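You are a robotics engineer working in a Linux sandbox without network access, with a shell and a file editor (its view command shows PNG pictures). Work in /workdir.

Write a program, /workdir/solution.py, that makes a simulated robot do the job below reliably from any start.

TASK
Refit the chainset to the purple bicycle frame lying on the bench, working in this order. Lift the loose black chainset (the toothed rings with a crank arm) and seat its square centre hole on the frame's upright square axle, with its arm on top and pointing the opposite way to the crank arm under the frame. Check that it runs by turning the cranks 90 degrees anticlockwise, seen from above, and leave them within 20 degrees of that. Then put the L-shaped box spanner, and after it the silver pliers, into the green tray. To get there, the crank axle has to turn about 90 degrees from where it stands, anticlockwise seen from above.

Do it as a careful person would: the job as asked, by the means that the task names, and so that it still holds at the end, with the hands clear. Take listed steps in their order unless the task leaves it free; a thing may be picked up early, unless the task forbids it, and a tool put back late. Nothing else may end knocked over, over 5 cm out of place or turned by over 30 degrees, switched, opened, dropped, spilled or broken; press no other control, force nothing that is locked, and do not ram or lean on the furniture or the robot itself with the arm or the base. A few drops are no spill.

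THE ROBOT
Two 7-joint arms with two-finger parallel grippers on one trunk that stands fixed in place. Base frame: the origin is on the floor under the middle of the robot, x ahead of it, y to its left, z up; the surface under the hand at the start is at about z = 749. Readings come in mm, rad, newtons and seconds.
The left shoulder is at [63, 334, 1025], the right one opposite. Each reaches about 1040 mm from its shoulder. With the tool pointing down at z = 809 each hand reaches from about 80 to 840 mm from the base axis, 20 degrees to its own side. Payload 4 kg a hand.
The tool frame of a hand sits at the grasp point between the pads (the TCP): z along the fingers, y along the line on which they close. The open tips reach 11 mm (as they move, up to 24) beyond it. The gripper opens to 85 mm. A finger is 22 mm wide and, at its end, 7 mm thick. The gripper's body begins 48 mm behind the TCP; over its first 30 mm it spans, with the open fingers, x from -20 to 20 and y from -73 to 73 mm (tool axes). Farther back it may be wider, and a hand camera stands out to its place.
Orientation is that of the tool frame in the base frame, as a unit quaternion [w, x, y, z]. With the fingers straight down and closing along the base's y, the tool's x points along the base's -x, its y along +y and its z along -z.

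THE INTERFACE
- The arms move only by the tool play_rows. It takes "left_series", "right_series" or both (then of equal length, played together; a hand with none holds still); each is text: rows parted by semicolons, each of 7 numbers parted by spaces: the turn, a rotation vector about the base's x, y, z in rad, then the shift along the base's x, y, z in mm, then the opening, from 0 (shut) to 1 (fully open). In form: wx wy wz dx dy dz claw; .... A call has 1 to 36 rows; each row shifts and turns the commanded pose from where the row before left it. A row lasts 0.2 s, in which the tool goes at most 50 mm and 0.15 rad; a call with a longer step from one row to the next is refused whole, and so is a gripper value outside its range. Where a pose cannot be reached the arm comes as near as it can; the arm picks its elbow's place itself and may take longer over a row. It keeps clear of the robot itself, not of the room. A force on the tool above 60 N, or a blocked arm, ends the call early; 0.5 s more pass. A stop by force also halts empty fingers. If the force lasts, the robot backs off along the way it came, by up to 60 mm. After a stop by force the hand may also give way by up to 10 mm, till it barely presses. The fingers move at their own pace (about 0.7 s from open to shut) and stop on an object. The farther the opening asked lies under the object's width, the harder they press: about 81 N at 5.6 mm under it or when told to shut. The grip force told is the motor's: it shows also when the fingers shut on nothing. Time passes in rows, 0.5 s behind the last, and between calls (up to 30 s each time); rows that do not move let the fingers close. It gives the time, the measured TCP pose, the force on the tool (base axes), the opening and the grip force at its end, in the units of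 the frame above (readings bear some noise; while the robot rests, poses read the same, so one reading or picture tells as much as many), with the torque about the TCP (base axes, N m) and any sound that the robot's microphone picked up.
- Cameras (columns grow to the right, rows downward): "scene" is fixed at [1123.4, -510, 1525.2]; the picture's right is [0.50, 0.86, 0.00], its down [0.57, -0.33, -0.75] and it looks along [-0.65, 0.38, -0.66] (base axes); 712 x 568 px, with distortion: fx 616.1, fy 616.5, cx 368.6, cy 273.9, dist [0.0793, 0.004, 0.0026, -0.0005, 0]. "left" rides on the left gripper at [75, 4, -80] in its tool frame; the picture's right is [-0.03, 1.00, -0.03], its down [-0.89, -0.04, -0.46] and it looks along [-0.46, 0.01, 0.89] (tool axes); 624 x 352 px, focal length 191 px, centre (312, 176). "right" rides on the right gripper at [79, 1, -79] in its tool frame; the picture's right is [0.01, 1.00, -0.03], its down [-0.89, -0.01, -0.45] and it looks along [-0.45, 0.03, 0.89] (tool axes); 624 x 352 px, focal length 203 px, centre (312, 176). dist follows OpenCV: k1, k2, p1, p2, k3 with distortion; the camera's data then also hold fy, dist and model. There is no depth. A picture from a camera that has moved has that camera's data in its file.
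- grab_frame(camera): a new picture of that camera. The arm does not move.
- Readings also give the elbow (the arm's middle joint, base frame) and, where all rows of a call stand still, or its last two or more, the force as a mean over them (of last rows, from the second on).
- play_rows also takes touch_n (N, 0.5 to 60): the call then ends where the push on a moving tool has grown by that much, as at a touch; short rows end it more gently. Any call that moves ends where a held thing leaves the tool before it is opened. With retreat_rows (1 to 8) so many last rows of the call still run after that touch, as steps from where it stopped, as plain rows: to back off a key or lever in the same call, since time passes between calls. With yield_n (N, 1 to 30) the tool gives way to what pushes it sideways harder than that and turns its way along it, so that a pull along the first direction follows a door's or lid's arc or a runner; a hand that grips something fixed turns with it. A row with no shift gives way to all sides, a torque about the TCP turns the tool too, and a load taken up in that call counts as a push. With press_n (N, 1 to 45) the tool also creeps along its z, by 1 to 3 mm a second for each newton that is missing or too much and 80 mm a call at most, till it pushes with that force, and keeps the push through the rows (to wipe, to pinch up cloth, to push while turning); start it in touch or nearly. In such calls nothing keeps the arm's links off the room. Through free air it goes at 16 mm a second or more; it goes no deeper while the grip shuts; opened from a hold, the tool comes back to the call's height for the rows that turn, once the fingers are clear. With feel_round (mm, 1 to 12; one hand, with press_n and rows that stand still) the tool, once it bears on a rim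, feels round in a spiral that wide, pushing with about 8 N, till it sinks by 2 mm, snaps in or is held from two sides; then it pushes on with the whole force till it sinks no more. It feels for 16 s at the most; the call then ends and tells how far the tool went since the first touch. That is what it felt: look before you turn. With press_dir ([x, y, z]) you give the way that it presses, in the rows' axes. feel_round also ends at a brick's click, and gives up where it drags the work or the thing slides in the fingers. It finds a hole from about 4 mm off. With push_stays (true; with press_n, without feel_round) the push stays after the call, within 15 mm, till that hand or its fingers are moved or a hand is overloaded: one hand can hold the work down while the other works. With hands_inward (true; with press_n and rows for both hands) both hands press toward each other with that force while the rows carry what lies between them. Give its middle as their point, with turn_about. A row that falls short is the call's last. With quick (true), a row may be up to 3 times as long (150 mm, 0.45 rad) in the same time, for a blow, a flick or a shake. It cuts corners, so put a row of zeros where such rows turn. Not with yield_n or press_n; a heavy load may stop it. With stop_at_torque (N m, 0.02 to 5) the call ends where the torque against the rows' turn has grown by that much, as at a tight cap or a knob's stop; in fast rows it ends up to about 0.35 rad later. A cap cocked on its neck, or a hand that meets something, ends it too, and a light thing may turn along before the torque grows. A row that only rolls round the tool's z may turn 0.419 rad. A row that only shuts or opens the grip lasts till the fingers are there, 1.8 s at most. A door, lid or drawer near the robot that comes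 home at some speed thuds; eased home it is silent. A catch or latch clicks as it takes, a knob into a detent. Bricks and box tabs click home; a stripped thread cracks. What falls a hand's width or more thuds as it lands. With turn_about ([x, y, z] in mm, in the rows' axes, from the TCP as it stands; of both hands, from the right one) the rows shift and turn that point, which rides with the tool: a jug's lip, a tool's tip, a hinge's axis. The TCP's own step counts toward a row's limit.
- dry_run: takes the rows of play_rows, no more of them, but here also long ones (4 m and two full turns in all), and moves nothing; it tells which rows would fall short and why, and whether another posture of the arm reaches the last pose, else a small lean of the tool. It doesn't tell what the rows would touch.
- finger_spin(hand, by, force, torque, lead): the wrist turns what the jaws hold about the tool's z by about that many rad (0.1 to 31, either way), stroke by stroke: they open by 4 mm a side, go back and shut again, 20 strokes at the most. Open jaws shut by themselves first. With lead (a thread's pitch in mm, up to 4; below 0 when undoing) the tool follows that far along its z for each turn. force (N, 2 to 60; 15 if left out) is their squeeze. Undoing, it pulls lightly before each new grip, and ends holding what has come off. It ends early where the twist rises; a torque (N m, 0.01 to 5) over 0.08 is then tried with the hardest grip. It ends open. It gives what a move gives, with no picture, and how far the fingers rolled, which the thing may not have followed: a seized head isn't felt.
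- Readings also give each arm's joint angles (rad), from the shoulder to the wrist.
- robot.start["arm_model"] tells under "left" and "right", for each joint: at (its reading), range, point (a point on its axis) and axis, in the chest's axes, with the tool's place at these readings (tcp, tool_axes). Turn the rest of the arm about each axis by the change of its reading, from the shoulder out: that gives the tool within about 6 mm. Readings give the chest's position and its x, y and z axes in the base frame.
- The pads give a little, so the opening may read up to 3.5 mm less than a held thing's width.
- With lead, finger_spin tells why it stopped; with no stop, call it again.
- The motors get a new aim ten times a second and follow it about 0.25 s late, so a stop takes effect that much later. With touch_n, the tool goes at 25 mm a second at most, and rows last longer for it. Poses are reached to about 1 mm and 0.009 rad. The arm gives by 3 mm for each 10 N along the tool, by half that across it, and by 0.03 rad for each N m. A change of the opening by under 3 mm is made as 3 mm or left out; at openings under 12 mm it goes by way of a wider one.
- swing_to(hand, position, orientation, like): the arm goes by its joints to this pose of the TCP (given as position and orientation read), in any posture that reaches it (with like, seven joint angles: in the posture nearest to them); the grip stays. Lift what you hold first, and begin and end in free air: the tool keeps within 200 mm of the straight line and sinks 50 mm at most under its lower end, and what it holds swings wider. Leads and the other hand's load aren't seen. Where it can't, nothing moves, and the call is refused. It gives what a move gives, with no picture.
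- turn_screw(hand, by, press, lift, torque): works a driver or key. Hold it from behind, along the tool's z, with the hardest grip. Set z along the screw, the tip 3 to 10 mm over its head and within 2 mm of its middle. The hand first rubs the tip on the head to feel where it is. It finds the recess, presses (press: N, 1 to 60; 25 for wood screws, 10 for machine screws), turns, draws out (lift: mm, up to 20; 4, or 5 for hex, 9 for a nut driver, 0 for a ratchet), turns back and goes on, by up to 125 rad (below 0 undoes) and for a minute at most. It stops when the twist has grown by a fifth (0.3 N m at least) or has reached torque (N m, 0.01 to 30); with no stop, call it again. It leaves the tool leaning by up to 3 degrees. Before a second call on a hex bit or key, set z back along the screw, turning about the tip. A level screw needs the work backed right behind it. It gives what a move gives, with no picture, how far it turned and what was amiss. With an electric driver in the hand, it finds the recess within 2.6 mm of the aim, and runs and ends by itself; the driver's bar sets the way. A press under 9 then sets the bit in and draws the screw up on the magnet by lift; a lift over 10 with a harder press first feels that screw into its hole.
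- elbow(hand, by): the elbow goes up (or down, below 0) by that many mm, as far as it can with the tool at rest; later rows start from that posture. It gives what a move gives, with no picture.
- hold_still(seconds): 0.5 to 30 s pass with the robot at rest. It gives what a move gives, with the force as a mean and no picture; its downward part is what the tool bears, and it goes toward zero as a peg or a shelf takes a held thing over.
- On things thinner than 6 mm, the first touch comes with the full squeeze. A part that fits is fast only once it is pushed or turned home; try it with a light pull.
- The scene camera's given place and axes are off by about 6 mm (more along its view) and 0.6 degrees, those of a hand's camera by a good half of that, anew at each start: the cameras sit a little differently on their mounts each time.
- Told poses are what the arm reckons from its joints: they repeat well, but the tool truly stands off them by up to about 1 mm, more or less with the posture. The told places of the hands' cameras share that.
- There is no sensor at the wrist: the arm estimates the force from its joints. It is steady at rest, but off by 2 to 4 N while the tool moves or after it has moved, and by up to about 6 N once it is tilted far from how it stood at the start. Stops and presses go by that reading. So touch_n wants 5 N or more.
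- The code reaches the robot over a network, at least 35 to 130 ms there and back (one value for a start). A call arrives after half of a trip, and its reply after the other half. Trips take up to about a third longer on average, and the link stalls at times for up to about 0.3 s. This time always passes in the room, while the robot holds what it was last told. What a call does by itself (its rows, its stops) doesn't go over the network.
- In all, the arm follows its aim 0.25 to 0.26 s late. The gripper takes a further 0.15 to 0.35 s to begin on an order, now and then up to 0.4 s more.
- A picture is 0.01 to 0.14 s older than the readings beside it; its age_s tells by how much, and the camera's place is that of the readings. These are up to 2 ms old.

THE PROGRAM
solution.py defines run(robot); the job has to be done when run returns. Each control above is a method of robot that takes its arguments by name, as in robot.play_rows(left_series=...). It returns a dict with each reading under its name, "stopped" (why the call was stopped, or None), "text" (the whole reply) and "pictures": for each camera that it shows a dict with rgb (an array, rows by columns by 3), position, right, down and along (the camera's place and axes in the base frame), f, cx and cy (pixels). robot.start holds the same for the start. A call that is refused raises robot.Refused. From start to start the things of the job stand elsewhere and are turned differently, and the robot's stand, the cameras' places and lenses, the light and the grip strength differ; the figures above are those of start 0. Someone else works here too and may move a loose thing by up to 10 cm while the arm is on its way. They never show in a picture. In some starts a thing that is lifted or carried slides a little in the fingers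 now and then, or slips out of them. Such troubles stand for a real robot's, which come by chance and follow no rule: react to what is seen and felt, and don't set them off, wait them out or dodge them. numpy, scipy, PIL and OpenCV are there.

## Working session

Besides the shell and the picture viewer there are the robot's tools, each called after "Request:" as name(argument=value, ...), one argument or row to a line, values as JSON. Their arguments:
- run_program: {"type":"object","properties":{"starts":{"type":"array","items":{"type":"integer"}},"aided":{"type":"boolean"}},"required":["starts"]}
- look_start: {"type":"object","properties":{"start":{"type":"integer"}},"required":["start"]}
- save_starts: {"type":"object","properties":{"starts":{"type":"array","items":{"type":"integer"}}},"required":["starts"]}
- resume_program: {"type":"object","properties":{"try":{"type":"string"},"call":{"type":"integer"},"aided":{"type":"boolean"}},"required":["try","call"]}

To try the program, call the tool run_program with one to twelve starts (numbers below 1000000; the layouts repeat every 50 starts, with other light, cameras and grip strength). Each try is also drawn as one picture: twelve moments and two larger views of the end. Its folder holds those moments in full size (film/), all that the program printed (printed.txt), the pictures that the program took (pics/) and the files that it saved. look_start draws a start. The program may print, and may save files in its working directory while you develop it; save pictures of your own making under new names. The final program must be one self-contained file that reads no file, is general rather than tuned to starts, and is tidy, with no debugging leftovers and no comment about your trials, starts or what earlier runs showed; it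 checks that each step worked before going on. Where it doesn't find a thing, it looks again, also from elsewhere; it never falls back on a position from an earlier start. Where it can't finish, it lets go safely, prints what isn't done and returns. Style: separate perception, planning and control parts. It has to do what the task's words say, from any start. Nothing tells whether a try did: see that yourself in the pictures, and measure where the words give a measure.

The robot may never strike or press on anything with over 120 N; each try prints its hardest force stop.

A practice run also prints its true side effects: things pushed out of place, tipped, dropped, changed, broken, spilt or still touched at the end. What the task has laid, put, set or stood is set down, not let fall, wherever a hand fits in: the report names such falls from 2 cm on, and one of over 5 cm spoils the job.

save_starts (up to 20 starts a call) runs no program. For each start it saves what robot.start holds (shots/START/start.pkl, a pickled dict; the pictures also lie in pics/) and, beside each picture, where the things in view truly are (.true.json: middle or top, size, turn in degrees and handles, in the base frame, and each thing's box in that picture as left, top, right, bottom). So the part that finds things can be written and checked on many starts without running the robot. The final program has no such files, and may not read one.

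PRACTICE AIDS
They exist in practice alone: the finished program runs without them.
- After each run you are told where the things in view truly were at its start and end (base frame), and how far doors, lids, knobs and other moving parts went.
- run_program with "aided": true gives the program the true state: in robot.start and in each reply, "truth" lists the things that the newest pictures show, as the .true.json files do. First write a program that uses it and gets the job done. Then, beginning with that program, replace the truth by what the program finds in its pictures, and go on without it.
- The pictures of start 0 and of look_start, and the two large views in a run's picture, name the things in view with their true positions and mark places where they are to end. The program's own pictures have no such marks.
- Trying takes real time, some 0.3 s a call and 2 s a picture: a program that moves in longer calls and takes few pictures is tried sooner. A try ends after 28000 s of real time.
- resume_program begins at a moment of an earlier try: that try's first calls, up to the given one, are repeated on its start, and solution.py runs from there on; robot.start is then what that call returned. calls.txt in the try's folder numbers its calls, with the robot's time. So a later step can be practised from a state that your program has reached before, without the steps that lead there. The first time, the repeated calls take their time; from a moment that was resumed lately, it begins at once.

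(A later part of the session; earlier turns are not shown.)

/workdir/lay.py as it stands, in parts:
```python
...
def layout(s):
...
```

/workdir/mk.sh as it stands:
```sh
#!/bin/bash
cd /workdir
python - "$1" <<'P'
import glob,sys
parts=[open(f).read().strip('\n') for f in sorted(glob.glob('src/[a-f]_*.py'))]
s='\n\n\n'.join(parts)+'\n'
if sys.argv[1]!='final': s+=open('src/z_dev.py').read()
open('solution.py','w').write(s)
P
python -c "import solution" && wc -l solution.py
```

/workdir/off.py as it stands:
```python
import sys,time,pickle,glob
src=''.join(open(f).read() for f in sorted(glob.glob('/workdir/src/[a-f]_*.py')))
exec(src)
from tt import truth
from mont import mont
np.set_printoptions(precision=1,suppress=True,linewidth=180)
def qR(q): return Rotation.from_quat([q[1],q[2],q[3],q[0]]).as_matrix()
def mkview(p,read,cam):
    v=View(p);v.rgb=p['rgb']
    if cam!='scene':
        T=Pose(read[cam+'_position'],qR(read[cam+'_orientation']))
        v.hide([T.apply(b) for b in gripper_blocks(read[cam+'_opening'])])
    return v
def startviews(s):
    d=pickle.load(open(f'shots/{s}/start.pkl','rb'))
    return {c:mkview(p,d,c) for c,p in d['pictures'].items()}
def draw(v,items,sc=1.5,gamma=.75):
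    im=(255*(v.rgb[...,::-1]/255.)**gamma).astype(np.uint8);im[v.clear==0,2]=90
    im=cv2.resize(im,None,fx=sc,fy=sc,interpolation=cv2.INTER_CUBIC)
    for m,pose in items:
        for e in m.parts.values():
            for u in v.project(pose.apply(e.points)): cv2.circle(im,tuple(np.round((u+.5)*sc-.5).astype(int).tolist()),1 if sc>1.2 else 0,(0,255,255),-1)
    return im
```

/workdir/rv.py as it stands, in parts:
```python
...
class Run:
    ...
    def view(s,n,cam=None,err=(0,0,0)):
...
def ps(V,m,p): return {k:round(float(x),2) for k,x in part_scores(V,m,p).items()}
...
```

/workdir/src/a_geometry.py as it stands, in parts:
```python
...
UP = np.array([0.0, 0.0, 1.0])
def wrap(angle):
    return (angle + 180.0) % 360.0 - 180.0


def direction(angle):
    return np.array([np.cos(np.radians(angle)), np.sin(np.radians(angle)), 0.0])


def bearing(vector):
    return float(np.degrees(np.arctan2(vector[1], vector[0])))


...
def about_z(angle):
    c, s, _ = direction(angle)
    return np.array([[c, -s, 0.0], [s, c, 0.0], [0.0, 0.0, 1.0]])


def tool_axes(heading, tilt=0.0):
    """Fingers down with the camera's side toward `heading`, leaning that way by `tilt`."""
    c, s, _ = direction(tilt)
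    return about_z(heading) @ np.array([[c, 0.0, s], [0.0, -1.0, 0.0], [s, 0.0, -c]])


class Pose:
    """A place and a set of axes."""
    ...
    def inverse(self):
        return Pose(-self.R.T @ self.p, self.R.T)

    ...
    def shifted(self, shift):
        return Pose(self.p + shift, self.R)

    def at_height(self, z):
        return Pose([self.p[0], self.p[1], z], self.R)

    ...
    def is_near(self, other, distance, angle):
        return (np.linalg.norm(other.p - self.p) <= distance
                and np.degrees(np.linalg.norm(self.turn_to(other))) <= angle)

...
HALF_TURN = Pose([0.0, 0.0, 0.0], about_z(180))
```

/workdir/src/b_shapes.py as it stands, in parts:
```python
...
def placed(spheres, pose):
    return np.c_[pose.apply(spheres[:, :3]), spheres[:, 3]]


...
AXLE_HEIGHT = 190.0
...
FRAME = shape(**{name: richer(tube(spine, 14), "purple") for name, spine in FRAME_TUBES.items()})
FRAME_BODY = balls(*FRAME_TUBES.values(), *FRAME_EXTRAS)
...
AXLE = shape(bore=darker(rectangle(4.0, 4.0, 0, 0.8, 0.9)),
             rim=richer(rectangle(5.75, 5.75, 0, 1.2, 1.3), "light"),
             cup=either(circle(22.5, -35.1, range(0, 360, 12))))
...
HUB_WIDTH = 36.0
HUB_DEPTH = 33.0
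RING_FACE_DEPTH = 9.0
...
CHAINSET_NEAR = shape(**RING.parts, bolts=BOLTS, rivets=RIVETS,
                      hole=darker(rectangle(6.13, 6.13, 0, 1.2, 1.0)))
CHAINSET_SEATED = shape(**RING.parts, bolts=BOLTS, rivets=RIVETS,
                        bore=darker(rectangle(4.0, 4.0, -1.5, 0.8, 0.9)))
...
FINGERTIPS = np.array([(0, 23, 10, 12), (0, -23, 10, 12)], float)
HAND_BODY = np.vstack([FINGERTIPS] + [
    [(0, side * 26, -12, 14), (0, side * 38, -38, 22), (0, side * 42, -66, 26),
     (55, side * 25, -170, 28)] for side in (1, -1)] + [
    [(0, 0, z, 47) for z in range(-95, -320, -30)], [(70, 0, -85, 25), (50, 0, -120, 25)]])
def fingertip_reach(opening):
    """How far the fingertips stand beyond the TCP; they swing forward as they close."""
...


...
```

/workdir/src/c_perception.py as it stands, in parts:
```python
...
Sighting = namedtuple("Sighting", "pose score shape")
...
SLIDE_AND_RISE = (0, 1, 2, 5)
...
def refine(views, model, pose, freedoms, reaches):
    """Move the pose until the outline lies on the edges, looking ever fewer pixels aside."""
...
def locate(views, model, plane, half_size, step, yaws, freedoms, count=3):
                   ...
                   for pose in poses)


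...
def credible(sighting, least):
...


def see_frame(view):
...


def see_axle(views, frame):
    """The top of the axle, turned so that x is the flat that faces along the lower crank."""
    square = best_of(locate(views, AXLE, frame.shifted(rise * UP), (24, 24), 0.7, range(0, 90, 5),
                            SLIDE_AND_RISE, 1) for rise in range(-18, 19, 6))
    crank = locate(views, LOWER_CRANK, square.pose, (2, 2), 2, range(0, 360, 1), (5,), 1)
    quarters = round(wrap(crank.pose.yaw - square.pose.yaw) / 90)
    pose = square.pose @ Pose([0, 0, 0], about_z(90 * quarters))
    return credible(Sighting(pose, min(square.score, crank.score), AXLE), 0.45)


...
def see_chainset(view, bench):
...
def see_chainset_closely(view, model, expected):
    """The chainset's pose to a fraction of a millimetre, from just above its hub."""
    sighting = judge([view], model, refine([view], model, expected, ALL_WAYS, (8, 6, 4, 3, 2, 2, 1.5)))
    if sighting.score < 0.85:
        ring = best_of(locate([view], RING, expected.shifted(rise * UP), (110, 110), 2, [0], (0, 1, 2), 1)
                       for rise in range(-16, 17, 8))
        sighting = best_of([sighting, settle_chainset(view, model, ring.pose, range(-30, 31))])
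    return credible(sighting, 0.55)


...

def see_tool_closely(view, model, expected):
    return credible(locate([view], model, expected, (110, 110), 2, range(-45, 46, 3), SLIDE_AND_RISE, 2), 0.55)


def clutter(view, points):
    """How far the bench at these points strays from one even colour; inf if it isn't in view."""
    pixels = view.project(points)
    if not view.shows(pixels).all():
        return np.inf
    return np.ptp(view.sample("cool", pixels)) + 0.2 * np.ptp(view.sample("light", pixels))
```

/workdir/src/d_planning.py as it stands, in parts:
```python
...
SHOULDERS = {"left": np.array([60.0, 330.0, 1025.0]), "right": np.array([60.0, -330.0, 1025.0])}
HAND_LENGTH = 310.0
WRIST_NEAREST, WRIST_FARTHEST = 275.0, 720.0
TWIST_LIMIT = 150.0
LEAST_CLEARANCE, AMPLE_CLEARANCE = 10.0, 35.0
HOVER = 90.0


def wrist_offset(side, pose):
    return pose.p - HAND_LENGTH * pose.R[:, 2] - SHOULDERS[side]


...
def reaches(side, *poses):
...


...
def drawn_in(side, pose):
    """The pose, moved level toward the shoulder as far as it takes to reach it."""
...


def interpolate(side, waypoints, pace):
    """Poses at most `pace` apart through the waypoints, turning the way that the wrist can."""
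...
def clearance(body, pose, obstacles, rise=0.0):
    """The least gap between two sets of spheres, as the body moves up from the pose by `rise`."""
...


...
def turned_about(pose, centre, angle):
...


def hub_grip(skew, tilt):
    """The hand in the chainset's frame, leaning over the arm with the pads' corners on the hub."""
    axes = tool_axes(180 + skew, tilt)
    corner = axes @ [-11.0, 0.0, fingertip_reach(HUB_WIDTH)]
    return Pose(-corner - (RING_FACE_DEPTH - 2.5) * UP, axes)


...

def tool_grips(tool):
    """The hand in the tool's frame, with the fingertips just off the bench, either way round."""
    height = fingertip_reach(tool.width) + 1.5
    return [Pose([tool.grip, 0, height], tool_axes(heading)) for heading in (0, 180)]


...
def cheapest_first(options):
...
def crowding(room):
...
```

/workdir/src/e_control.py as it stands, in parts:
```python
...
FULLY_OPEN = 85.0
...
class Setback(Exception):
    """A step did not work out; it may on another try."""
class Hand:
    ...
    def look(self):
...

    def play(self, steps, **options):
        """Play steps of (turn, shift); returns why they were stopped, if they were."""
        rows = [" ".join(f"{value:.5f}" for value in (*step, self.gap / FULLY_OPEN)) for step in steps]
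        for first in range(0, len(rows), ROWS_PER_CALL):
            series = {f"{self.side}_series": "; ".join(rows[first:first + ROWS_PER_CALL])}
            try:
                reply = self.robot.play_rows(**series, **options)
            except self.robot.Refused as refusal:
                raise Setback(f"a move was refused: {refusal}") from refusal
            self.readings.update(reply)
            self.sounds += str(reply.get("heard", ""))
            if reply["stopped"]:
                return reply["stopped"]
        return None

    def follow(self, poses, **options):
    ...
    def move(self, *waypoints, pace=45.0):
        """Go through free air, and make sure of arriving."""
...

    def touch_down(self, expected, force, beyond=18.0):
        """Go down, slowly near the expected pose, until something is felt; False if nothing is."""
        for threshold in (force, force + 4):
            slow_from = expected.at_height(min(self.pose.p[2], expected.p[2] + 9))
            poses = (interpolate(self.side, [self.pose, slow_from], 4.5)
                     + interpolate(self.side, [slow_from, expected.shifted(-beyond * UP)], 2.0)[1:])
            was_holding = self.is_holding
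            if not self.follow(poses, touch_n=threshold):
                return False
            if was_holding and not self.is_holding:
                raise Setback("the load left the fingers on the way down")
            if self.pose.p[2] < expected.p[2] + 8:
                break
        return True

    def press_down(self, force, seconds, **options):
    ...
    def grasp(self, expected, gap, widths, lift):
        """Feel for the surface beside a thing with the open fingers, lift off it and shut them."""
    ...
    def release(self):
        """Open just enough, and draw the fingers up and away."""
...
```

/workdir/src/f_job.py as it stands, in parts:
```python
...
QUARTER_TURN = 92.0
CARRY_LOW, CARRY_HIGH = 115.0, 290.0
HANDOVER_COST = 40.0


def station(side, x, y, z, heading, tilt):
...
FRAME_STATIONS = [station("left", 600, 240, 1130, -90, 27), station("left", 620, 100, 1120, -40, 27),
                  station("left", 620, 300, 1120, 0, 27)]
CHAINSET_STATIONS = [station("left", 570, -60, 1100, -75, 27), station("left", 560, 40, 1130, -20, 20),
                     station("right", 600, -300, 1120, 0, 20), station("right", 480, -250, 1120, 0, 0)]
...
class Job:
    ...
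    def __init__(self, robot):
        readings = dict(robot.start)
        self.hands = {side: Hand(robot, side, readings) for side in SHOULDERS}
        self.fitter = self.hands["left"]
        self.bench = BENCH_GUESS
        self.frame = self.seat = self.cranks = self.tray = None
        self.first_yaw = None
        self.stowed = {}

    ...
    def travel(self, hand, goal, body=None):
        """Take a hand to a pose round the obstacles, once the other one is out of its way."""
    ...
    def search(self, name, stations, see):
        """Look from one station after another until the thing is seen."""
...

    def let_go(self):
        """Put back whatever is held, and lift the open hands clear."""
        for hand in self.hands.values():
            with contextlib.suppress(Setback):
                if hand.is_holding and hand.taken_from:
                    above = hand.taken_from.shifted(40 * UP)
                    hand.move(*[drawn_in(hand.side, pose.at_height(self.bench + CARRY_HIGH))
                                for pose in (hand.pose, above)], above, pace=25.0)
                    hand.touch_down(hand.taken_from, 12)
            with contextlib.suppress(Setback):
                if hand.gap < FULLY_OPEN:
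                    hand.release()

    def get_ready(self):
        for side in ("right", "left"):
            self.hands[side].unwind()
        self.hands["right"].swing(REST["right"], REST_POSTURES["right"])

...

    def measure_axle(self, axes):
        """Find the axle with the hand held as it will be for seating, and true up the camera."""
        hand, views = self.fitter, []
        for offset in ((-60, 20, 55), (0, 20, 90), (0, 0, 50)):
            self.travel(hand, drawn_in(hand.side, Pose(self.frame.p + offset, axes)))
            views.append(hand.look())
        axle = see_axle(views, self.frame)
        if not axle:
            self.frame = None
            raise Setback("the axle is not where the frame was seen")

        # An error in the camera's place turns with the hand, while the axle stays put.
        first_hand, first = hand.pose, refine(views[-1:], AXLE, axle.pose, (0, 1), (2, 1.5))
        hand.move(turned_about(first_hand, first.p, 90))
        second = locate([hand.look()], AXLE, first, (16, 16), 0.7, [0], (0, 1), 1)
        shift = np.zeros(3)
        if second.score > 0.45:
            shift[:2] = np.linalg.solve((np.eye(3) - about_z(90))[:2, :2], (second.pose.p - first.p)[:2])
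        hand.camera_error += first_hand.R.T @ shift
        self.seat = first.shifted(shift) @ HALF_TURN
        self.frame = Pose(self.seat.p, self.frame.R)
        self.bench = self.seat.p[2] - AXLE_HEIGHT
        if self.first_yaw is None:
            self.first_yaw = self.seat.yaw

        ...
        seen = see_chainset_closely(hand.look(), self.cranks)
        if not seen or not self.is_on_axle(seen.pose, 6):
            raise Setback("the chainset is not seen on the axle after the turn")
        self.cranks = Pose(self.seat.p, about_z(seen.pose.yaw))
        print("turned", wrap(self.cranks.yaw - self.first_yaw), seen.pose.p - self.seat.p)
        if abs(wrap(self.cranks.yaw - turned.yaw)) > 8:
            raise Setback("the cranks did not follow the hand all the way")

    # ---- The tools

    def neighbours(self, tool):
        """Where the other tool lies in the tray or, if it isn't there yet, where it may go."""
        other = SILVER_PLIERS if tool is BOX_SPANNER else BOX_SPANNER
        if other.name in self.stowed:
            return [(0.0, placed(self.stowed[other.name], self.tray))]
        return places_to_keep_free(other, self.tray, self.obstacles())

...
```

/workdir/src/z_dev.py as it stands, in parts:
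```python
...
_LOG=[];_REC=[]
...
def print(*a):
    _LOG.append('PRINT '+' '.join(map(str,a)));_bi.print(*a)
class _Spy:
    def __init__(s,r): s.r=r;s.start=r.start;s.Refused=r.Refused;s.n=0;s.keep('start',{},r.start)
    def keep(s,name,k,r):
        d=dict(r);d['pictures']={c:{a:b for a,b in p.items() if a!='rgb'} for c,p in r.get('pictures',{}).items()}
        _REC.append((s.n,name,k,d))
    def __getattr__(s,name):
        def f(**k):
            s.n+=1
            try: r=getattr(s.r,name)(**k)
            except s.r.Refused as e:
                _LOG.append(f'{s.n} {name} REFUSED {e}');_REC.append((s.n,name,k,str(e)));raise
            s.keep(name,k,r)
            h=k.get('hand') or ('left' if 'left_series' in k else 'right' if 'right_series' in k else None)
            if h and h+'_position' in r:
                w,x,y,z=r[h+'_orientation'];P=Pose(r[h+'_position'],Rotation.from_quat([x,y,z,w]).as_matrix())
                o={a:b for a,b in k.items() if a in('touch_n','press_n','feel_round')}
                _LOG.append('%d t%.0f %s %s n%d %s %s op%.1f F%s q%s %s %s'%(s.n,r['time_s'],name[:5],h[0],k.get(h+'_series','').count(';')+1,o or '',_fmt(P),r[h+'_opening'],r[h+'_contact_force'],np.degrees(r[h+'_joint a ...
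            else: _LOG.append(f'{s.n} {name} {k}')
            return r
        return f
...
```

View /workdir/v/m.png

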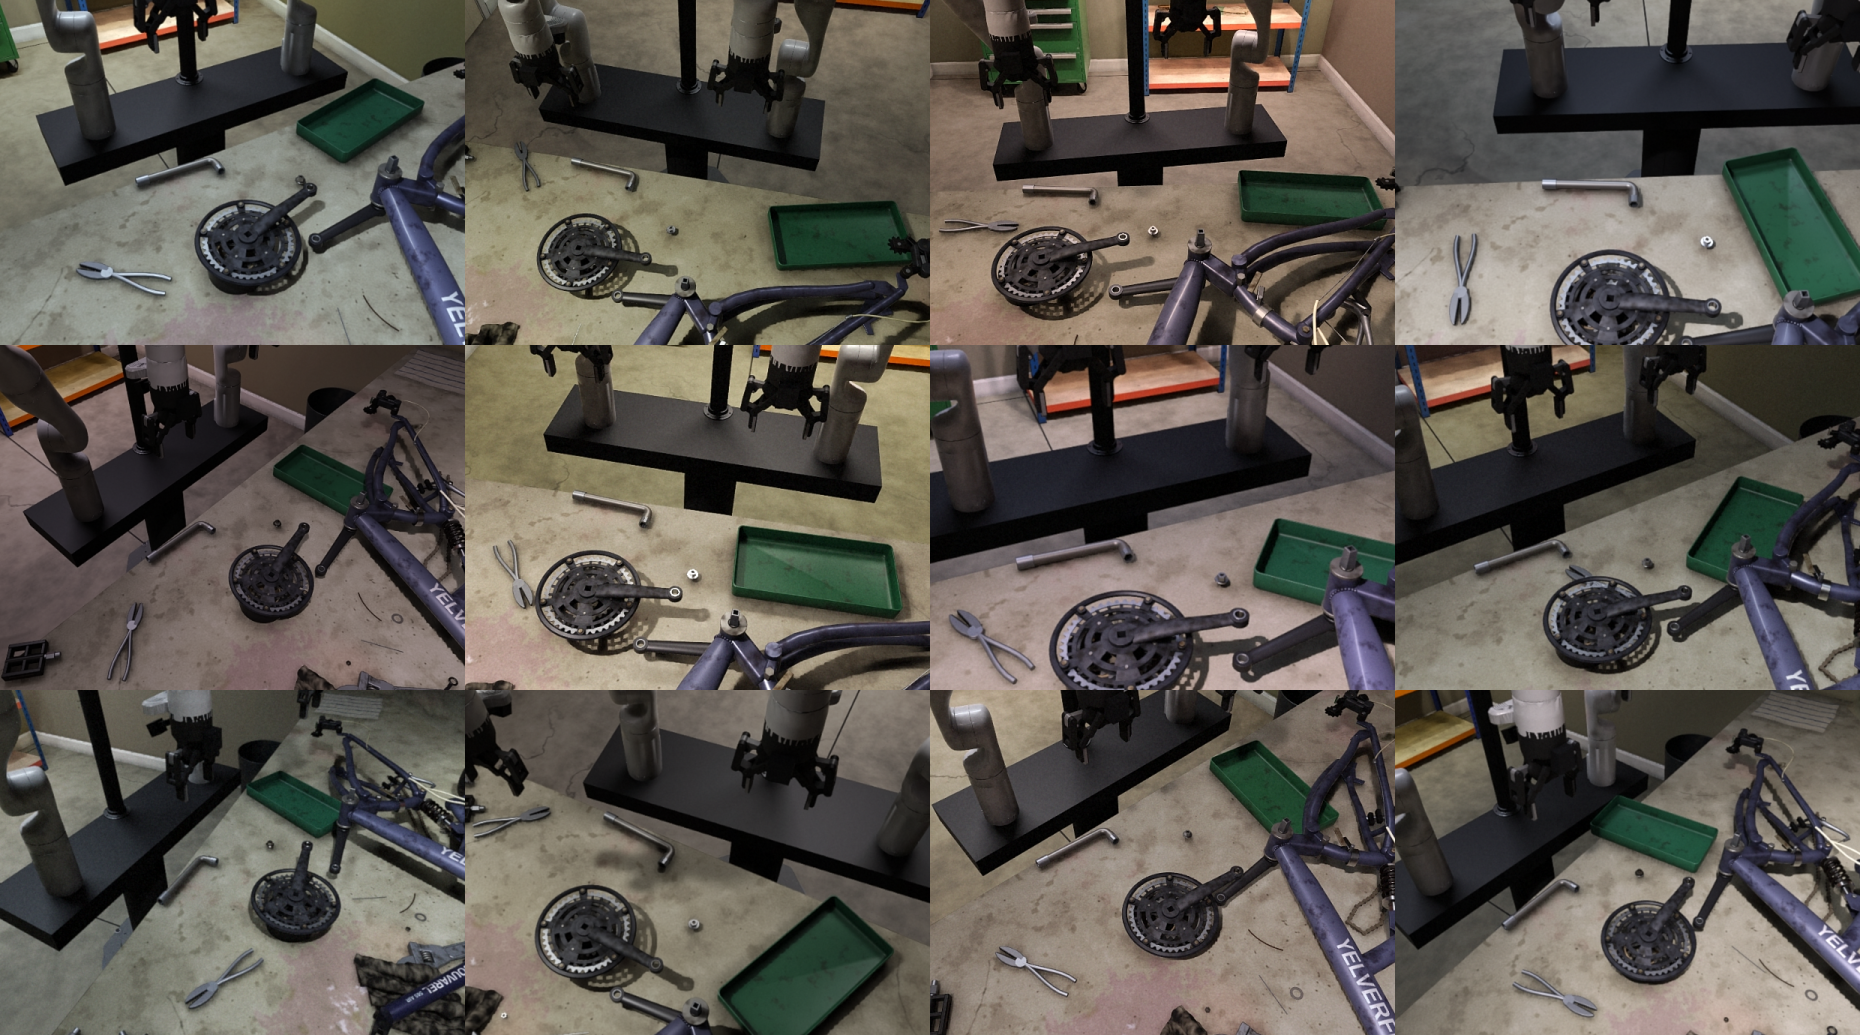

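View /workdir/v/a.png

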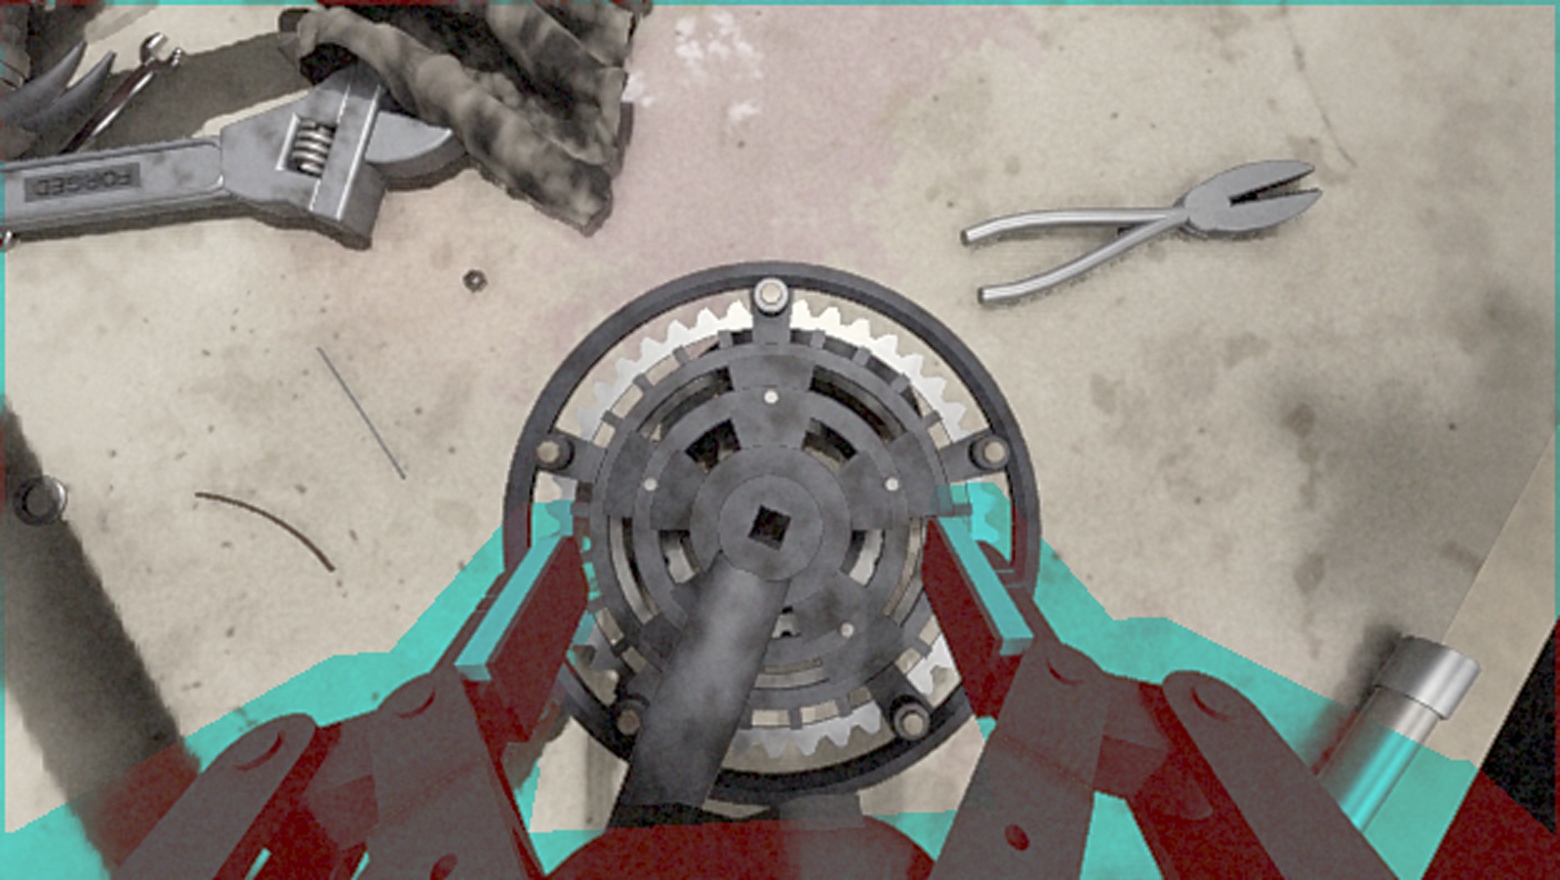

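```bash
cd /workdir && python - <<'E'
import re
def sub(f,a,b,c=1):
    s=open(f).read();assert a in s,(f,a);open(f,'w').write(s.replace(a,b,c))
def between(f,a,b,new):
    s=open(f).read();i=s.index(a);j=s.index(b,i);open(f,'w').write(s[:i]+new+s[j:])
open('ed.py','w').write('''def sub(f,a,b,c=1):
    f=F[f];s=open(f).read();assert a in s,(f,a);open(f,'w').write(s.replace(a,b,c))
def between(f,a,b,new):
    f=F[f];s=open(f).read();i=s.index(a);j=s.index(b,i);open(f,'w').write(s[:i]+new+s[j:])
import glob
F={x[4]:x for x in glob.glob('src/*.py')}
''')
from ed import *
between('d','def hub_grip(skew','def tool_grips','''def leverage(side, pose):
    """How far elbow, wrist and TCP together stand out from the shoulder, whose load goes with it."""
    wrist = wrist_offset(side, pose)
    span, out = np.linalg.norm(wrist), np.hypot(*wrist[:2])
    bend = np.arccos(min((UPPER_ARM ** 2 + span ** 2 - FOREARM ** 2) / (2 * UPPER_ARM * span), 1.0))
    elbow = UPPER_ARM * np.cos(np.arctan2(wrist[2], out) + bend)
    return elbow + out + (pose.p - SHOULDERS[side]) @ direction(bearing(wrist))


def hub_grip(heading, tilt):
    """The hand in the chainset's frame, leaning, with the pads' corners on the sides of the hub."""
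    axes = tool_axes(heading, tilt)
    corner = axes @ [-11.0, 0.0, fingertip_reach(HUB_WIDTH)]
    return Pose(-corner - (RING_FACE_DEPTH - HUB_GRIP_LIFT) * UP, axes)


def plan_hub_grip(chainset_poses, obstacles, carried):
    """The hand and grip that best hold the chainset in all these poses, or None."""
    options = []
    for side, way, skew, tilt in itertools.product(SHOULDERS, (0, 180), range(-25, 26, 5), range(18, 59, 4)):
        grip = hub_grip(way + skew, tilt)
        poses = [pose @ grip for pose in chainset_poses]
        if not reaches(side, *poses, *[pose.shifted(60 * UP) for pose in poses]):
            continue
        if max(pose.slope for pose in poses) > 65:
            continue
        strain = max(leverage(side, pose) for pose in poses) - EASY_LEVERAGE if carried else 0.0
        room = min(clearance(HAND_BODY[len(FINGERTIPS):], pose.shifted(25 * UP), obstacles, 40) for pose in poses)
        options.append((max(strain, 0.0) + 2 * abs(tilt - 38) + 0.5 * abs(skew) + crowding(room), side, grip))
    return next((option[1:] for option in cheapest_first(options)), None)


''')
sub('d','HAND_LENGTH = 310.0\n','UPPER_ARM, FOREARM, HAND_LENGTH = 420.0, 315.0, 310.0\n')
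sub('d','HOVER = 90.0\n','HOVER = 90.0\nHUB_GRIP_LIFT = 2.0\nEASY_LEVERAGE = 1550.0\n')
sub('c','for rise in range(-18, 19, 6))','for rise in range(-30, 31, 6))')
sub('c','for rise in range(-16, 17, 8))','for rise in range(-24, 25, 8))')
between('c','def see_tool_closely','def clutter','''def see_tool_closely(view, model, expected):
    """The tool on the surface where it is expected: its direction is surer than its distance."""
    pose, score, _ = locate([view], model, expected, (110, 110), 2, range(-45, 46, 3), SLIDE_AND_RISE, 2)
    ray = pose.p - view.origin
    return credible(Sighting(pose.shifted(ray * (expected.p[2] - pose.p[2]) / ray[2]), score, model), 0.55)


''')
sub('e','''    def play(self''','''    def true_up(self, shift):
        """Take it that what the camera sees from here truly lies this much farther on."""
        self.camera_error += self.pose.R.T @ shift

    def play(self''')
sub('e','beyond=18.0','beyond=30.0')
sub('f','''        self.fitter = self.hands["left"]\n''','')
between('f','    def let_go(self)','    def get_ready','''    def put_back(self, hand):
        """Set the load down where it came from or, failing that, on whatever lies below."""
        above = hand.taken_from.shifted(40 * UP)
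        try:
            hand.move(*[drawn_in(hand.side, pose.at_height(self.bench + CARRY_HIGH))
                        for pose in (hand.pose, above)], above, pace=25.0)
            hand.touch_down(hand.taken_from, 12)
        except Setback:
            if hand.is_holding:
                hand.touch_down(hand.pose.at_height(self.bench + 25), 12)

    def let_go(self):
        """Put back whatever is held, and lift the open hands clear."""
        for hand in self.hands.values():
            with contextlib.suppress(Setback):
                if hand.is_holding and hand.taken_from:
                    self.put_back(hand)
            with contextlib.suppress(Setback):
                if hand.gap < FULLY_OPEN:
                    hand.release()

''')
between('f','    def measure_axle','    # ---- The tools','''    def measure_axle(self, hand, axes):
        """Find the axle with the hand held as it will be for seating, and true up the camera."""
        views = []
        for offset in ((-60, -10, 55), (0, 0, 90), (0, 0, 50)):
            self.travel(hand, drawn_in(hand.side, Pose(self.frame.p + offset, axes)))
            views.append(hand.look())
        axle = see_axle(views, self.frame)
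        if not axle:
            self.frame = None
            raise Setback("the axle is not where the frame was seen")

        # An error in the camera's place turns with the hand, while the axle stays put.
        first = refine(views[-1:], AXLE, axle.pose, (0, 1), (2, 1.5))
        self.move_seat(first @ HALF_TURN)
        for angle in (90, -90, 60, -60, 45, -45):
            if reaches(hand.side, turned_about(hand.pose, first.p, angle)):
                hand.move(turned_about(hand.pose, first.p, angle))
                second = locate([hand.look()], AXLE, first, (20, 20), 0.7, [0], (0, 1), 1)
                if credible(second, 0.45):
                    shift = np.linalg.pinv(about_z(-angle) - np.eye(3)) @ (second.pose.p - first.p)
                    hand.true_up(shift)
                    self.move_seat(second.pose.shifted(shift) @ HALF_TURN)
                break
        if self.first_yaw is None:
            self.first_yaw = self.seat.yaw

    def move_seat(self, seat):
        self.seat, self.frame = seat, Pose(seat.p, self.frame.R)
        self.bench = seat.p[2] - AXLE_HEIGHT

    def choose_hub_grip(self, poses, carried):
        choice = plan_hub_grip(poses, placed(FRAME_BODY, self.frame), carried)
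        if choice is None:
            raise Setback("the chainset is out of reach")
        return self.hands[choice[0]], choice[1]

    def sight_hub(self, hand, grip, chainset):
        """Take a last look from just above the hub."""
        self.travel(hand, chainset.shifted(45 * UP) @ grip)
        seen = see_chainset_closely(hand.look(), CHAINSET_SEATED if self.cranks else CHAINSET_NEAR, chainset)
        if not seen or not seen.pose.is_near(chainset, 35, 20) or not reaches(hand.side, seen.pose @ grip):
            raise Setback("the chainset is no longer where it was seen")
        return seen.pose

    def grasp_hub(self, hand, grip, chainset):
        hand.move(chainset.shifted(30 * UP) @ grip)
        hand.grasp(chainset @ grip, HUB_WIDTH + 17, (HUB_WIDTH - 3, HUB_WIDTH + 3), HUB_GRIP_LIFT)

    def grasp_on_axle(self, poses):
        """Take hold of the chainset where it sits on the axle, whose place trues up the camera."""
        hand, grip = self.choose_hub_grip(poses, carried=False)
        chainset = self.sight_hub(hand, grip, self.cranks)
        if not hand.camera_error.any():
            hand.true_up(self.seat.p - chainset.p)
            chainset = Pose(self.seat.p, chainset.R)
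        self.move_seat(Pose(chainset.p, self.seat.R).at_height(self.seat.p[2]))
        self.cranks = Pose(self.seat.p, about_z(chainset.yaw))
        self.grasp_hub(hand, grip, self.cranks.at_height(chainset.p[2]))
        return hand, grip

    def held_chainset(self, hand, grip, model):
        """Where the chainset in the hand is, by the camera."""
        seen = hand.is_holding and see_chainset_closely(hand.look(), model, hand.pose @ grip.inverse())
        if not seen:
            raise Setback("the chainset is no longer in the fingers as it was taken")
        return seen.pose

    def is_on_axle(self, chainset, proud, aside=6.0):
        offset = chainset.p - self.seat.p
        return np.hypot(*offset[:2]) < aside and -aside < offset[2] < proud and chainset.slope < 6

    def lift_chainset(self, chainset):
        """Measure the axle, take the chainset by its hub and bring it over the axle."""
        seat = self.seat or self.frame @ Pose([0, 0, 0], about_z(88))
        hand, grip = self.choose_hub_grip([chainset, seat], carried=True)
        self.measure_axle(hand, (seat @ grip).R)
        chainset = self.sight_hub(hand, grip, chainset)
        self.grasp_hub(hand, grip, chainset)
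        hand.taken_from = hand.pose

        # The height that the fingers have felt is truer than the one that the camera gave.
        rise = (hand.pose.p - (chainset @ grip).p) * UP
        hand.true_up(rise)
        self.move_seat(self.seat.shifted(rise))

        above = self.seat.shifted(62 * UP) @ grip
        hand.move(hand.pose.shifted(10 * UP), hand.pose.shifted(50 * UP),
                  drawn_in(hand.side, hand.pose.at_height(above.p[2])), above, pace=25.0)
        return hand, grip

    def lower_onto_axle(self, hand, grip):
        """Line the hole up with the axle by eye and slide it down; returns the grip as it is now."""
        for attempt in range(3):
            for height in (58, 48, 40):
                hand.move(self.seat.shifted(height * UP) @ grip, pace=12.0)
                grip = self.held_chainset(hand, grip, CHAINSET_NEAR).inverse() @ hand.pose
            hand.follow(interpolate(hand.side, [hand.pose, self.seat.shifted(36 * UP) @ grip], 12.0))
            hand.touch_down(self.seat.shifted(2 * UP) @ grip, 8, beyond=8)
            if attempt and not self.is_on_axle(hand.pose @ grip.inverse(), ENGAGED):
                hand.press_down(15, 2, feel_round=4)
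            if self.is_on_axle(hand.pose @ grip.inverse(), ENGAGED):
                self.cranks, hand.taken_from = self.seat, None
                return grip
            lifted = hand.pose.at_height((self.seat.shifted(58 * UP) @ grip).p[2])
            if hand.follow(interpolate(hand.side, [hand.pose, lifted], 4.0), touch_n=32):
                hand.taken_from = None
                raise Setback("the chainset is caught on the axle")
        raise Setback("the chainset does not go down onto the axle")

    def press_home(self, hand, grip):
        for _ in range(2):
            hand.press_down(44, 3)
            hand.press_down(6, 2)
            if "snap" in hand.sounds:
                break
        chainset = self.held_chainset(hand, grip, CHAINSET_SEATED)
        _note("seated", hand.sounds, chainset.p - self.seat.p)
        if not self.is_on_axle(chainset, 4):
            raise Setback("the chainset is not home on the axle")
        self.cranks = Pose(self.seat.p, about_z(chainset.yaw))

    def fit_chainset(self):
        self.frame = self.frame or self.search("frame", FRAME_STATIONS, see_frame).pose
        chainset = self.search("chainset", CHAINSET_STATIONS, lambda view: see_chainset(view, self.bench)).pose
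        if self.seat and self.is_on_axle(chainset, HUB_DEPTH, aside=20):
            self.cranks = Pose(self.seat.p, about_z(chainset.yaw))
            self.press_home(*self.grasp_on_axle([self.cranks]))
        else:
            self.cranks = None
            hand, grip = self.lift_chainset(chainset)
            self.press_home(hand, self.lower_onto_axle(hand, grip))

    def turn_cranks(self):
        def arc(pose):
            angle = wrap(self.first_yaw + QUARTER_TURN - self.cranks.yaw)
            return [turned_about(pose, self.seat.p, part * angle) for part in np.linspace(0, 1, 25)]

        hand = next((hand for hand in self.hands.values() if hand.is_holding), None)
        if not hand or not reaches(hand.side, *arc(hand.pose), *arc(hand.pose.shifted(HOVER * UP))[-1:]):
            self.let_go()
            hand, _ = self.grasp_on_axle(arc(self.cranks)[::8])
        start = hand.pose
        hand.follow(arc(start))
        self.cranks = turned_about(self.cranks, self.seat.p, wrap(hand.pose.yaw - start.yaw))
        hand.release()
        seen = see_chainset_closely(hand.look(), CHAINSET_SEATED, self.cranks)
        if not seen or not self.is_on_axle(seen.pose, 8, aside=20):
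            raise Setback("the chainset is not seen on the axle after the turn")
        self.cranks = Pose(self.seat.p, about_z(seen.pose.yaw))
        _note("turned", wrap(self.cranks.yaw - self.first_yaw), seen.pose.p - self.seat.p)
        if abs(wrap(self.cranks.yaw - self.first_yaw - QUARTER_TURN)) > 8:
            raise Setback("the cranks did not follow the hand all the way")

''')
sub('f','HANDOVER_COST = 40.0\n','HANDOVER_COST = 40.0\nENGAGED = HUB_DEPTH - 9.0\n')
sub('z','class _Spy:','''def _note(*a): _LOG.append('NOTE '+' '.join(map(_fmt,a)))
class _Spy:''')
E
cat > t7.py <<'E'
from lay import *
for s in range(40):
    L=layout(s);seat=Pose(L['frame'].p,about_z(L['crank']+175));c=L['chainset']
    if s==3:c=Pose([685,-188,c.p[2]],about_z(80))
    ob=placed(FRAME_BODY,L['frame']);t=time.time()
    side,g=plan_hub_grip([c,seat],ob,True)
    A=[turned_about(seat,seat.p,a) for a in (0,30,60,92)]
    s2,g2=plan_hub_grip(A,ob,False)
    print(s,side,round(g.yaw),round(g.slope),[round(leverage(side,p@g)) for p in (c,seat)],reaches(side,*[a@g for a in A]),'|',s2,round(g2.yaw),round(g2.slope),round(wrap(seat.yaw-L['frame'].yaw)),round(clearance(HAND_BODY[2:],(seat@g).shifted(25*UP),ob,40)),'%.1f'%(time.time()-t))
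E
python t7.py; python - <<'E'
import os;os.chdir('/workdir')
from rv import *
R=Run(8);v=R.view(5);s=see_frame(v);print(ps([v],FRAME,s.pose));cv2.imwrite('v/a.png',draw(v,[(FRAME,s.pose)],2,.7))
E
```

```text
0 right -25 54 [1387, 1545] False | left 180 38 85 37 0.1
1 left -155 46 [1549, 1434] True | left 180 38 90 39 0.1
2 right -25 58 [1414, 1574] False | left -170 38 89 36 0.1
3 right -25 58 [1390, 1686] False | left 180 38 89 36 0.1
4 right -25 58 [1418, 1605] False | left 180 38 90 36 0.1
5 left -155 58 [1616, 1491] True | left 180 38 89 36 0.1
6 right -25 58 [1242, 1637] False | left 180 38 90 36 0.1
7 right -25 58 [1287, 1677] False | left 180 38 90 36 0.1
8 left -155 50 [1552, 1256] True | left 180 38 90 38 0.1
9 right -5 38 [1193, 1539] False | left 180 38 90 40 0.1
10 right -10 38 [1293, 1548] False | left 180 38 85 40 0.1
11 left -155 46 [1548, 1279] True | left 180 38 90 39 0.1
12 right -25 50 [1168, 1548] False | left -175 38 90 38 0.1
13 right -5 38 [1197, 1537] False | left 180 38 90 40 0.1
14 left -155 58 [1632, 1557] True | left -175 38 90 36 0.1
15 right -25 50 [1057, 1554] False | left 180 38 90 38 0.1
16 right -25 58 [1385, 1553] False | left 180 38 85 36 0.1
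17 left -155 58 [1685, 1461] True | left 180 38 90 36 0.1
18 right -25 58 [1428, 1645] False | left -175 38 90 36 0.1
19 left -160 42 [1550, 1410] True | left 180 38 89 39 0.1
20 right -25 58 [1267, 1548] False | left 180 38 89 36 0.1
21 right -25 58 [1243, 1623] False | left -170 38 85 36 0.0
22 left -155 54 [1665, 1552] True | left -175 38 87 37 0.1
23 right -5 38 [1176, 1530] False | left 180 38 90 40 0.1
24 right -25 58 [1328, 1628] False | left -165 38 90 36 0.0
25 left -155 58 [1638, 1523] True | left 180 38 85 36 0.1
26 right -25 58 [1291, 1581] False | left -175 38 90 36 0.1
27 right -25 58 [1197, 1591] False | left 180 38 85 36 0.1
28 right -25 50 [1194, 1547] False | left 180 38 90 38 0.1
29 right -25 58 [1323, 1699] False | left 180 38 85 36 0.1
30 right -25 54 [1218, 1545] False | left 180 38 85 37 0.1
31 right -25 42 [1235, 1541] False | left -170 38 85 39 0.1
32 right -25 58 [1554, 1657] False | left 180 38 90 36 0.1
33 right -25 42 [1213, 1537] False | left -175 38 85 39 0.1
34 right -25 58 [1185, 1554] False | left 180 38 85 36 0.1
35 left -175 38 [1540, 1376] True | left 180 38 90 40 0.1
36 left -155 54 [1640, 1642] True | left -165 38 85 37 0.0
37 left -155 54 [1700, 1536] True | left -175 38 90 37 0.1
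38 right -25 42 [1168, 1543] False | left 180 38 90 39 0.1
39 right -20 42 [1248, 1550] False | left -170 38 85 39 0.1
{'down': 0.84, 'link': 0.52, 'seat': 0.14, 'upper_stay': 0.81}
```

View /workdir/v/a.png

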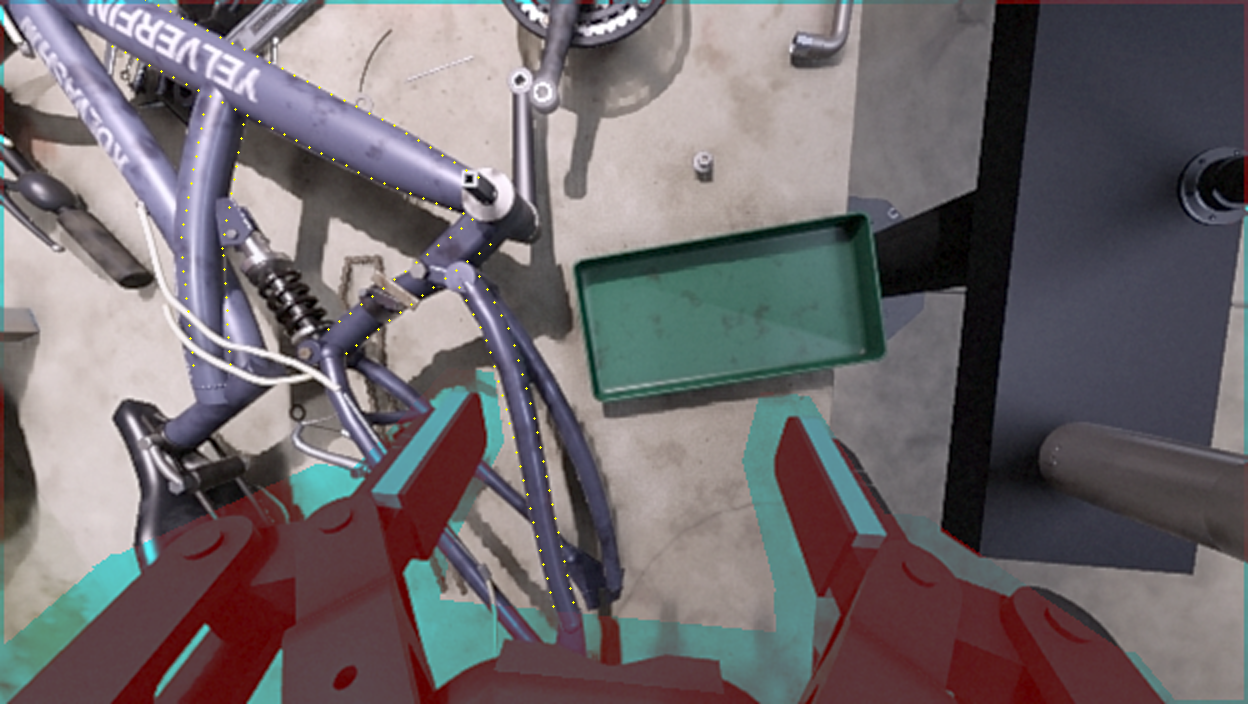

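```bash
cd /workdir && ./mk.sh
```

```text
1373 solution.py
```

Request:
run_program(
  starts=[3,1],
)

```text
start 3: the program ran to its end; ended at 170 s after 75 calls; force stops 0; side effects: none; picture: runs/010_start3/film.png
truly, at the start (base frame, mm): crank axle middle [743.0, 58.0, 810.0], turned to 4.4 degrees (shut 0.0, open 360.0); box spanner middle [408.0, -226.0, 755.0], turned -93.0 degrees; tool tray middle [504.0, 176.0, 762.0], turned -168.0 degrees; pliers middle [595.0, -471.0, 747.0], turned -80.0 degrees; crank bolt middle [539.0, 1.0, 754.0], turned -93.0 degrees; swing arm middle [744.0, 340.0, 846.0], turned to -0.0 degrees (shut 0.0, open 4.0)
truly, at the end (base frame, mm): crank axle middle [743.0, 58.0, 810.0], turned to 4.4 degrees (shut 0.0, open 360.0); box spanner middle [408.0, -226.0, 755.0], turned -93.0 degrees; tool tray middle [504.0, 176.0, 762.0], turned -168.0 degrees; pliers middle [595.0, -471.0, 747.0], turned -80.0 degrees; pedal middle [489.0, -673.0, 753.0], turned 11.0 degrees; spare pedal middle [419.0, -643.0, 753.0], turned -42.0 degrees; pliers handle middle [602.0, -466.0, 748.0], turned to -0.0 degrees (shut -6.0, open 32.0); pedal platform middle [500.0, -728.0, 753.0], turned to 0.0 degrees (shut 0.0, open 360.0); spare pedal platform middle [382.0, -684.0, 753.0], turned to 0.0 degrees (shut 0.0, open 360.0); swing arm middle [744.0, 340.0, 846.0], turned to -0.0 degrees (shut 0.0, open 4.0)
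truly, parts that move: crank axle turns from 0 (shut) to 360 (open) degrees: 4.4 at the start, 4.4 to 4.4 on the way, 4.4 at the end; swing arm turns from 0 (shut) to 4 (open) degrees: -0 at the start, -0 to -0 on the way, -0 at the end; pliers handle turns from -6 (shut) to 32 (open) degrees: -0 at the start, -0 to -0 on the way, -0 at the end; pedal platform turns from 0 (shut) to 360 (open) degrees: 0 at the start, 0 to 0 on the way, 0 at the end; spare pedal platform turns from 0 (shut) to 360 (open) degrees: 0 at the start, 0 to 0 on the way, 0 at the end; derailleur cage turns from 0 (shut) to 70 (open) degrees: -0 at the start, -0 to -0 on the way, -0 at the end; ninth length of chain turns from -100 (shut) to 100 (open) degrees: -0 at the start, -0 to -0 on the way, -0 at the end; eighth length of chain turns from -100 (shut) to 100 (open) degrees: 0 at the start, 0 to 0 on the way, 0 at the end
Done: getting the arms ready
Setback: the axle is not where the frame was seen
Setback: the axle is not where the frame was seen
Setback: the axle is not where the frame was seen
Setback: the axle is not where the frame was seen
Setback: the axle is not where the frame was seen
Setback: the axle is not where the frame was seen
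NOT done: seating the chainset
NOT done: turning the cranks
NOT done: putting the box spanner into the tray
NOT done: putting the pliers into the tray

start 1: the program ran to its end; ended at 384 s after 178 calls; force stops 0; side effects: none; picture: runs/010_start1/film.png
truly, at the start (base frame, mm): crank axle middle [707.0, 142.0, 825.0], turned to 4.5 degrees (shut 0.0, open 360.0); box spanner middle [379.0, -151.0, 770.0], turned -92.0 degrees; tool tray middle [428.0, 519.0, 778.0], turned -74.0 degrees; pliers middle [395.0, -386.0, 763.0], turned 134.0 degrees; chainset middle [637.0, -63.0, 831.0], turned -83.0 degrees; duct tape middle [631.0, -132.0, 782.0], turned -89.0 degrees; pliers handle middle [392.0, -394.0, 763.0], turned to -0.0 degrees (shut -6.0, open 32.0); crank bolt middle [511.0, 91.0, 769.0], turned -93.0 degrees
truly, at the end (base frame, mm): crank axle middle [742.0, 188.0, 825.0], turned to 96.6 degrees (shut 0.0, open 360.0); box spanner middle [425.0, 493.0, 774.0], turned -73.0 degrees; tool tray middle [428.0, 519.0, 778.0], turned -74.0 degrees; pliers middle [412.0, 35.0, 763.0], turned -176.0 degrees; derailleur cage middle [479.0, 668.0, 884.0], turned to -0.0 degrees (shut 0.0, open 70.0); swing arm middle [701.0, 424.0, 861.0], turned to -0.0 degrees (shut 0.0, open 4.0); pedal middle [498.0, -550.0, 769.0], turned -2.0 degrees; pedal platform middle [496.0, -606.0, 769.0], turned to 0.0 degrees (shut 0.0, open 360.0); spare pedal middle [415.0, -560.0, 769.0], turned 4.0 degrees; spare pedal platform middle [419.0, -616.0, 769.0], turned to 0.0 degrees (shut 0.0, open 360.0); grease brush middle [627.0, -677.0, 764.0], turned -33.0 degrees; rack bolt middle [487.0, -768.0, 766.0], turned -122.0 degrees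; rack bolt middle [526.0, -788.0, 766.0], turned -110.0 degrees
truly, parts that move: crank axle turns from 0 (shut) to 360 (open) degrees: 4.5 at the start, 4.5 to 96.6 on the way, 96.6 at the end; pliers handle turns from -6 (shut) to 32 (open) degrees: -0 at the start, -6 to -0 on the way, -6 at the end; pedal platform turns from 0 (shut) to 360 (open) degrees: 0 at the start, 0 to 0 on the way, 0 at the end; spare pedal platform turns from 0 (shut) to 360 (open) degrees: 0 at the start, 0 to 0 on the way, 0 at the end; swing arm turns from 0 (shut) to 4 (open) degrees: -0 at the start, -0 to -0 on the way, -0 at the end; ninth length of chain turns from -100 (shut) to 100 (open) degrees: -0 at the start, -0 to -0 on the way, -0 at the end; eighth length of chain turns from -100 (shut) to 100 (open) degrees: 0 at the start, 0 to 0 on the way, 0 at the end; tenth length of chain turns from -100 (shut) to 100 (open) degrees: -0 at the start, -0 to -0 on the way, -0 at the end
Done: getting the arms ready
Done: seating the chainset
Done: turning the cranks
Done: putting the box spanner into the tray
Setback: the pliers is no longer where it was seen
Setback: the pliers is no longer where it was seen
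Setback: the pliers is no longer where it was seen
Setback: the pliers is no longer where it was seen
Setback: the pliers is no longer where it was seen
Setback: the pliers is no longer where it was seen
NOT done: putting the pliers into the tray
```

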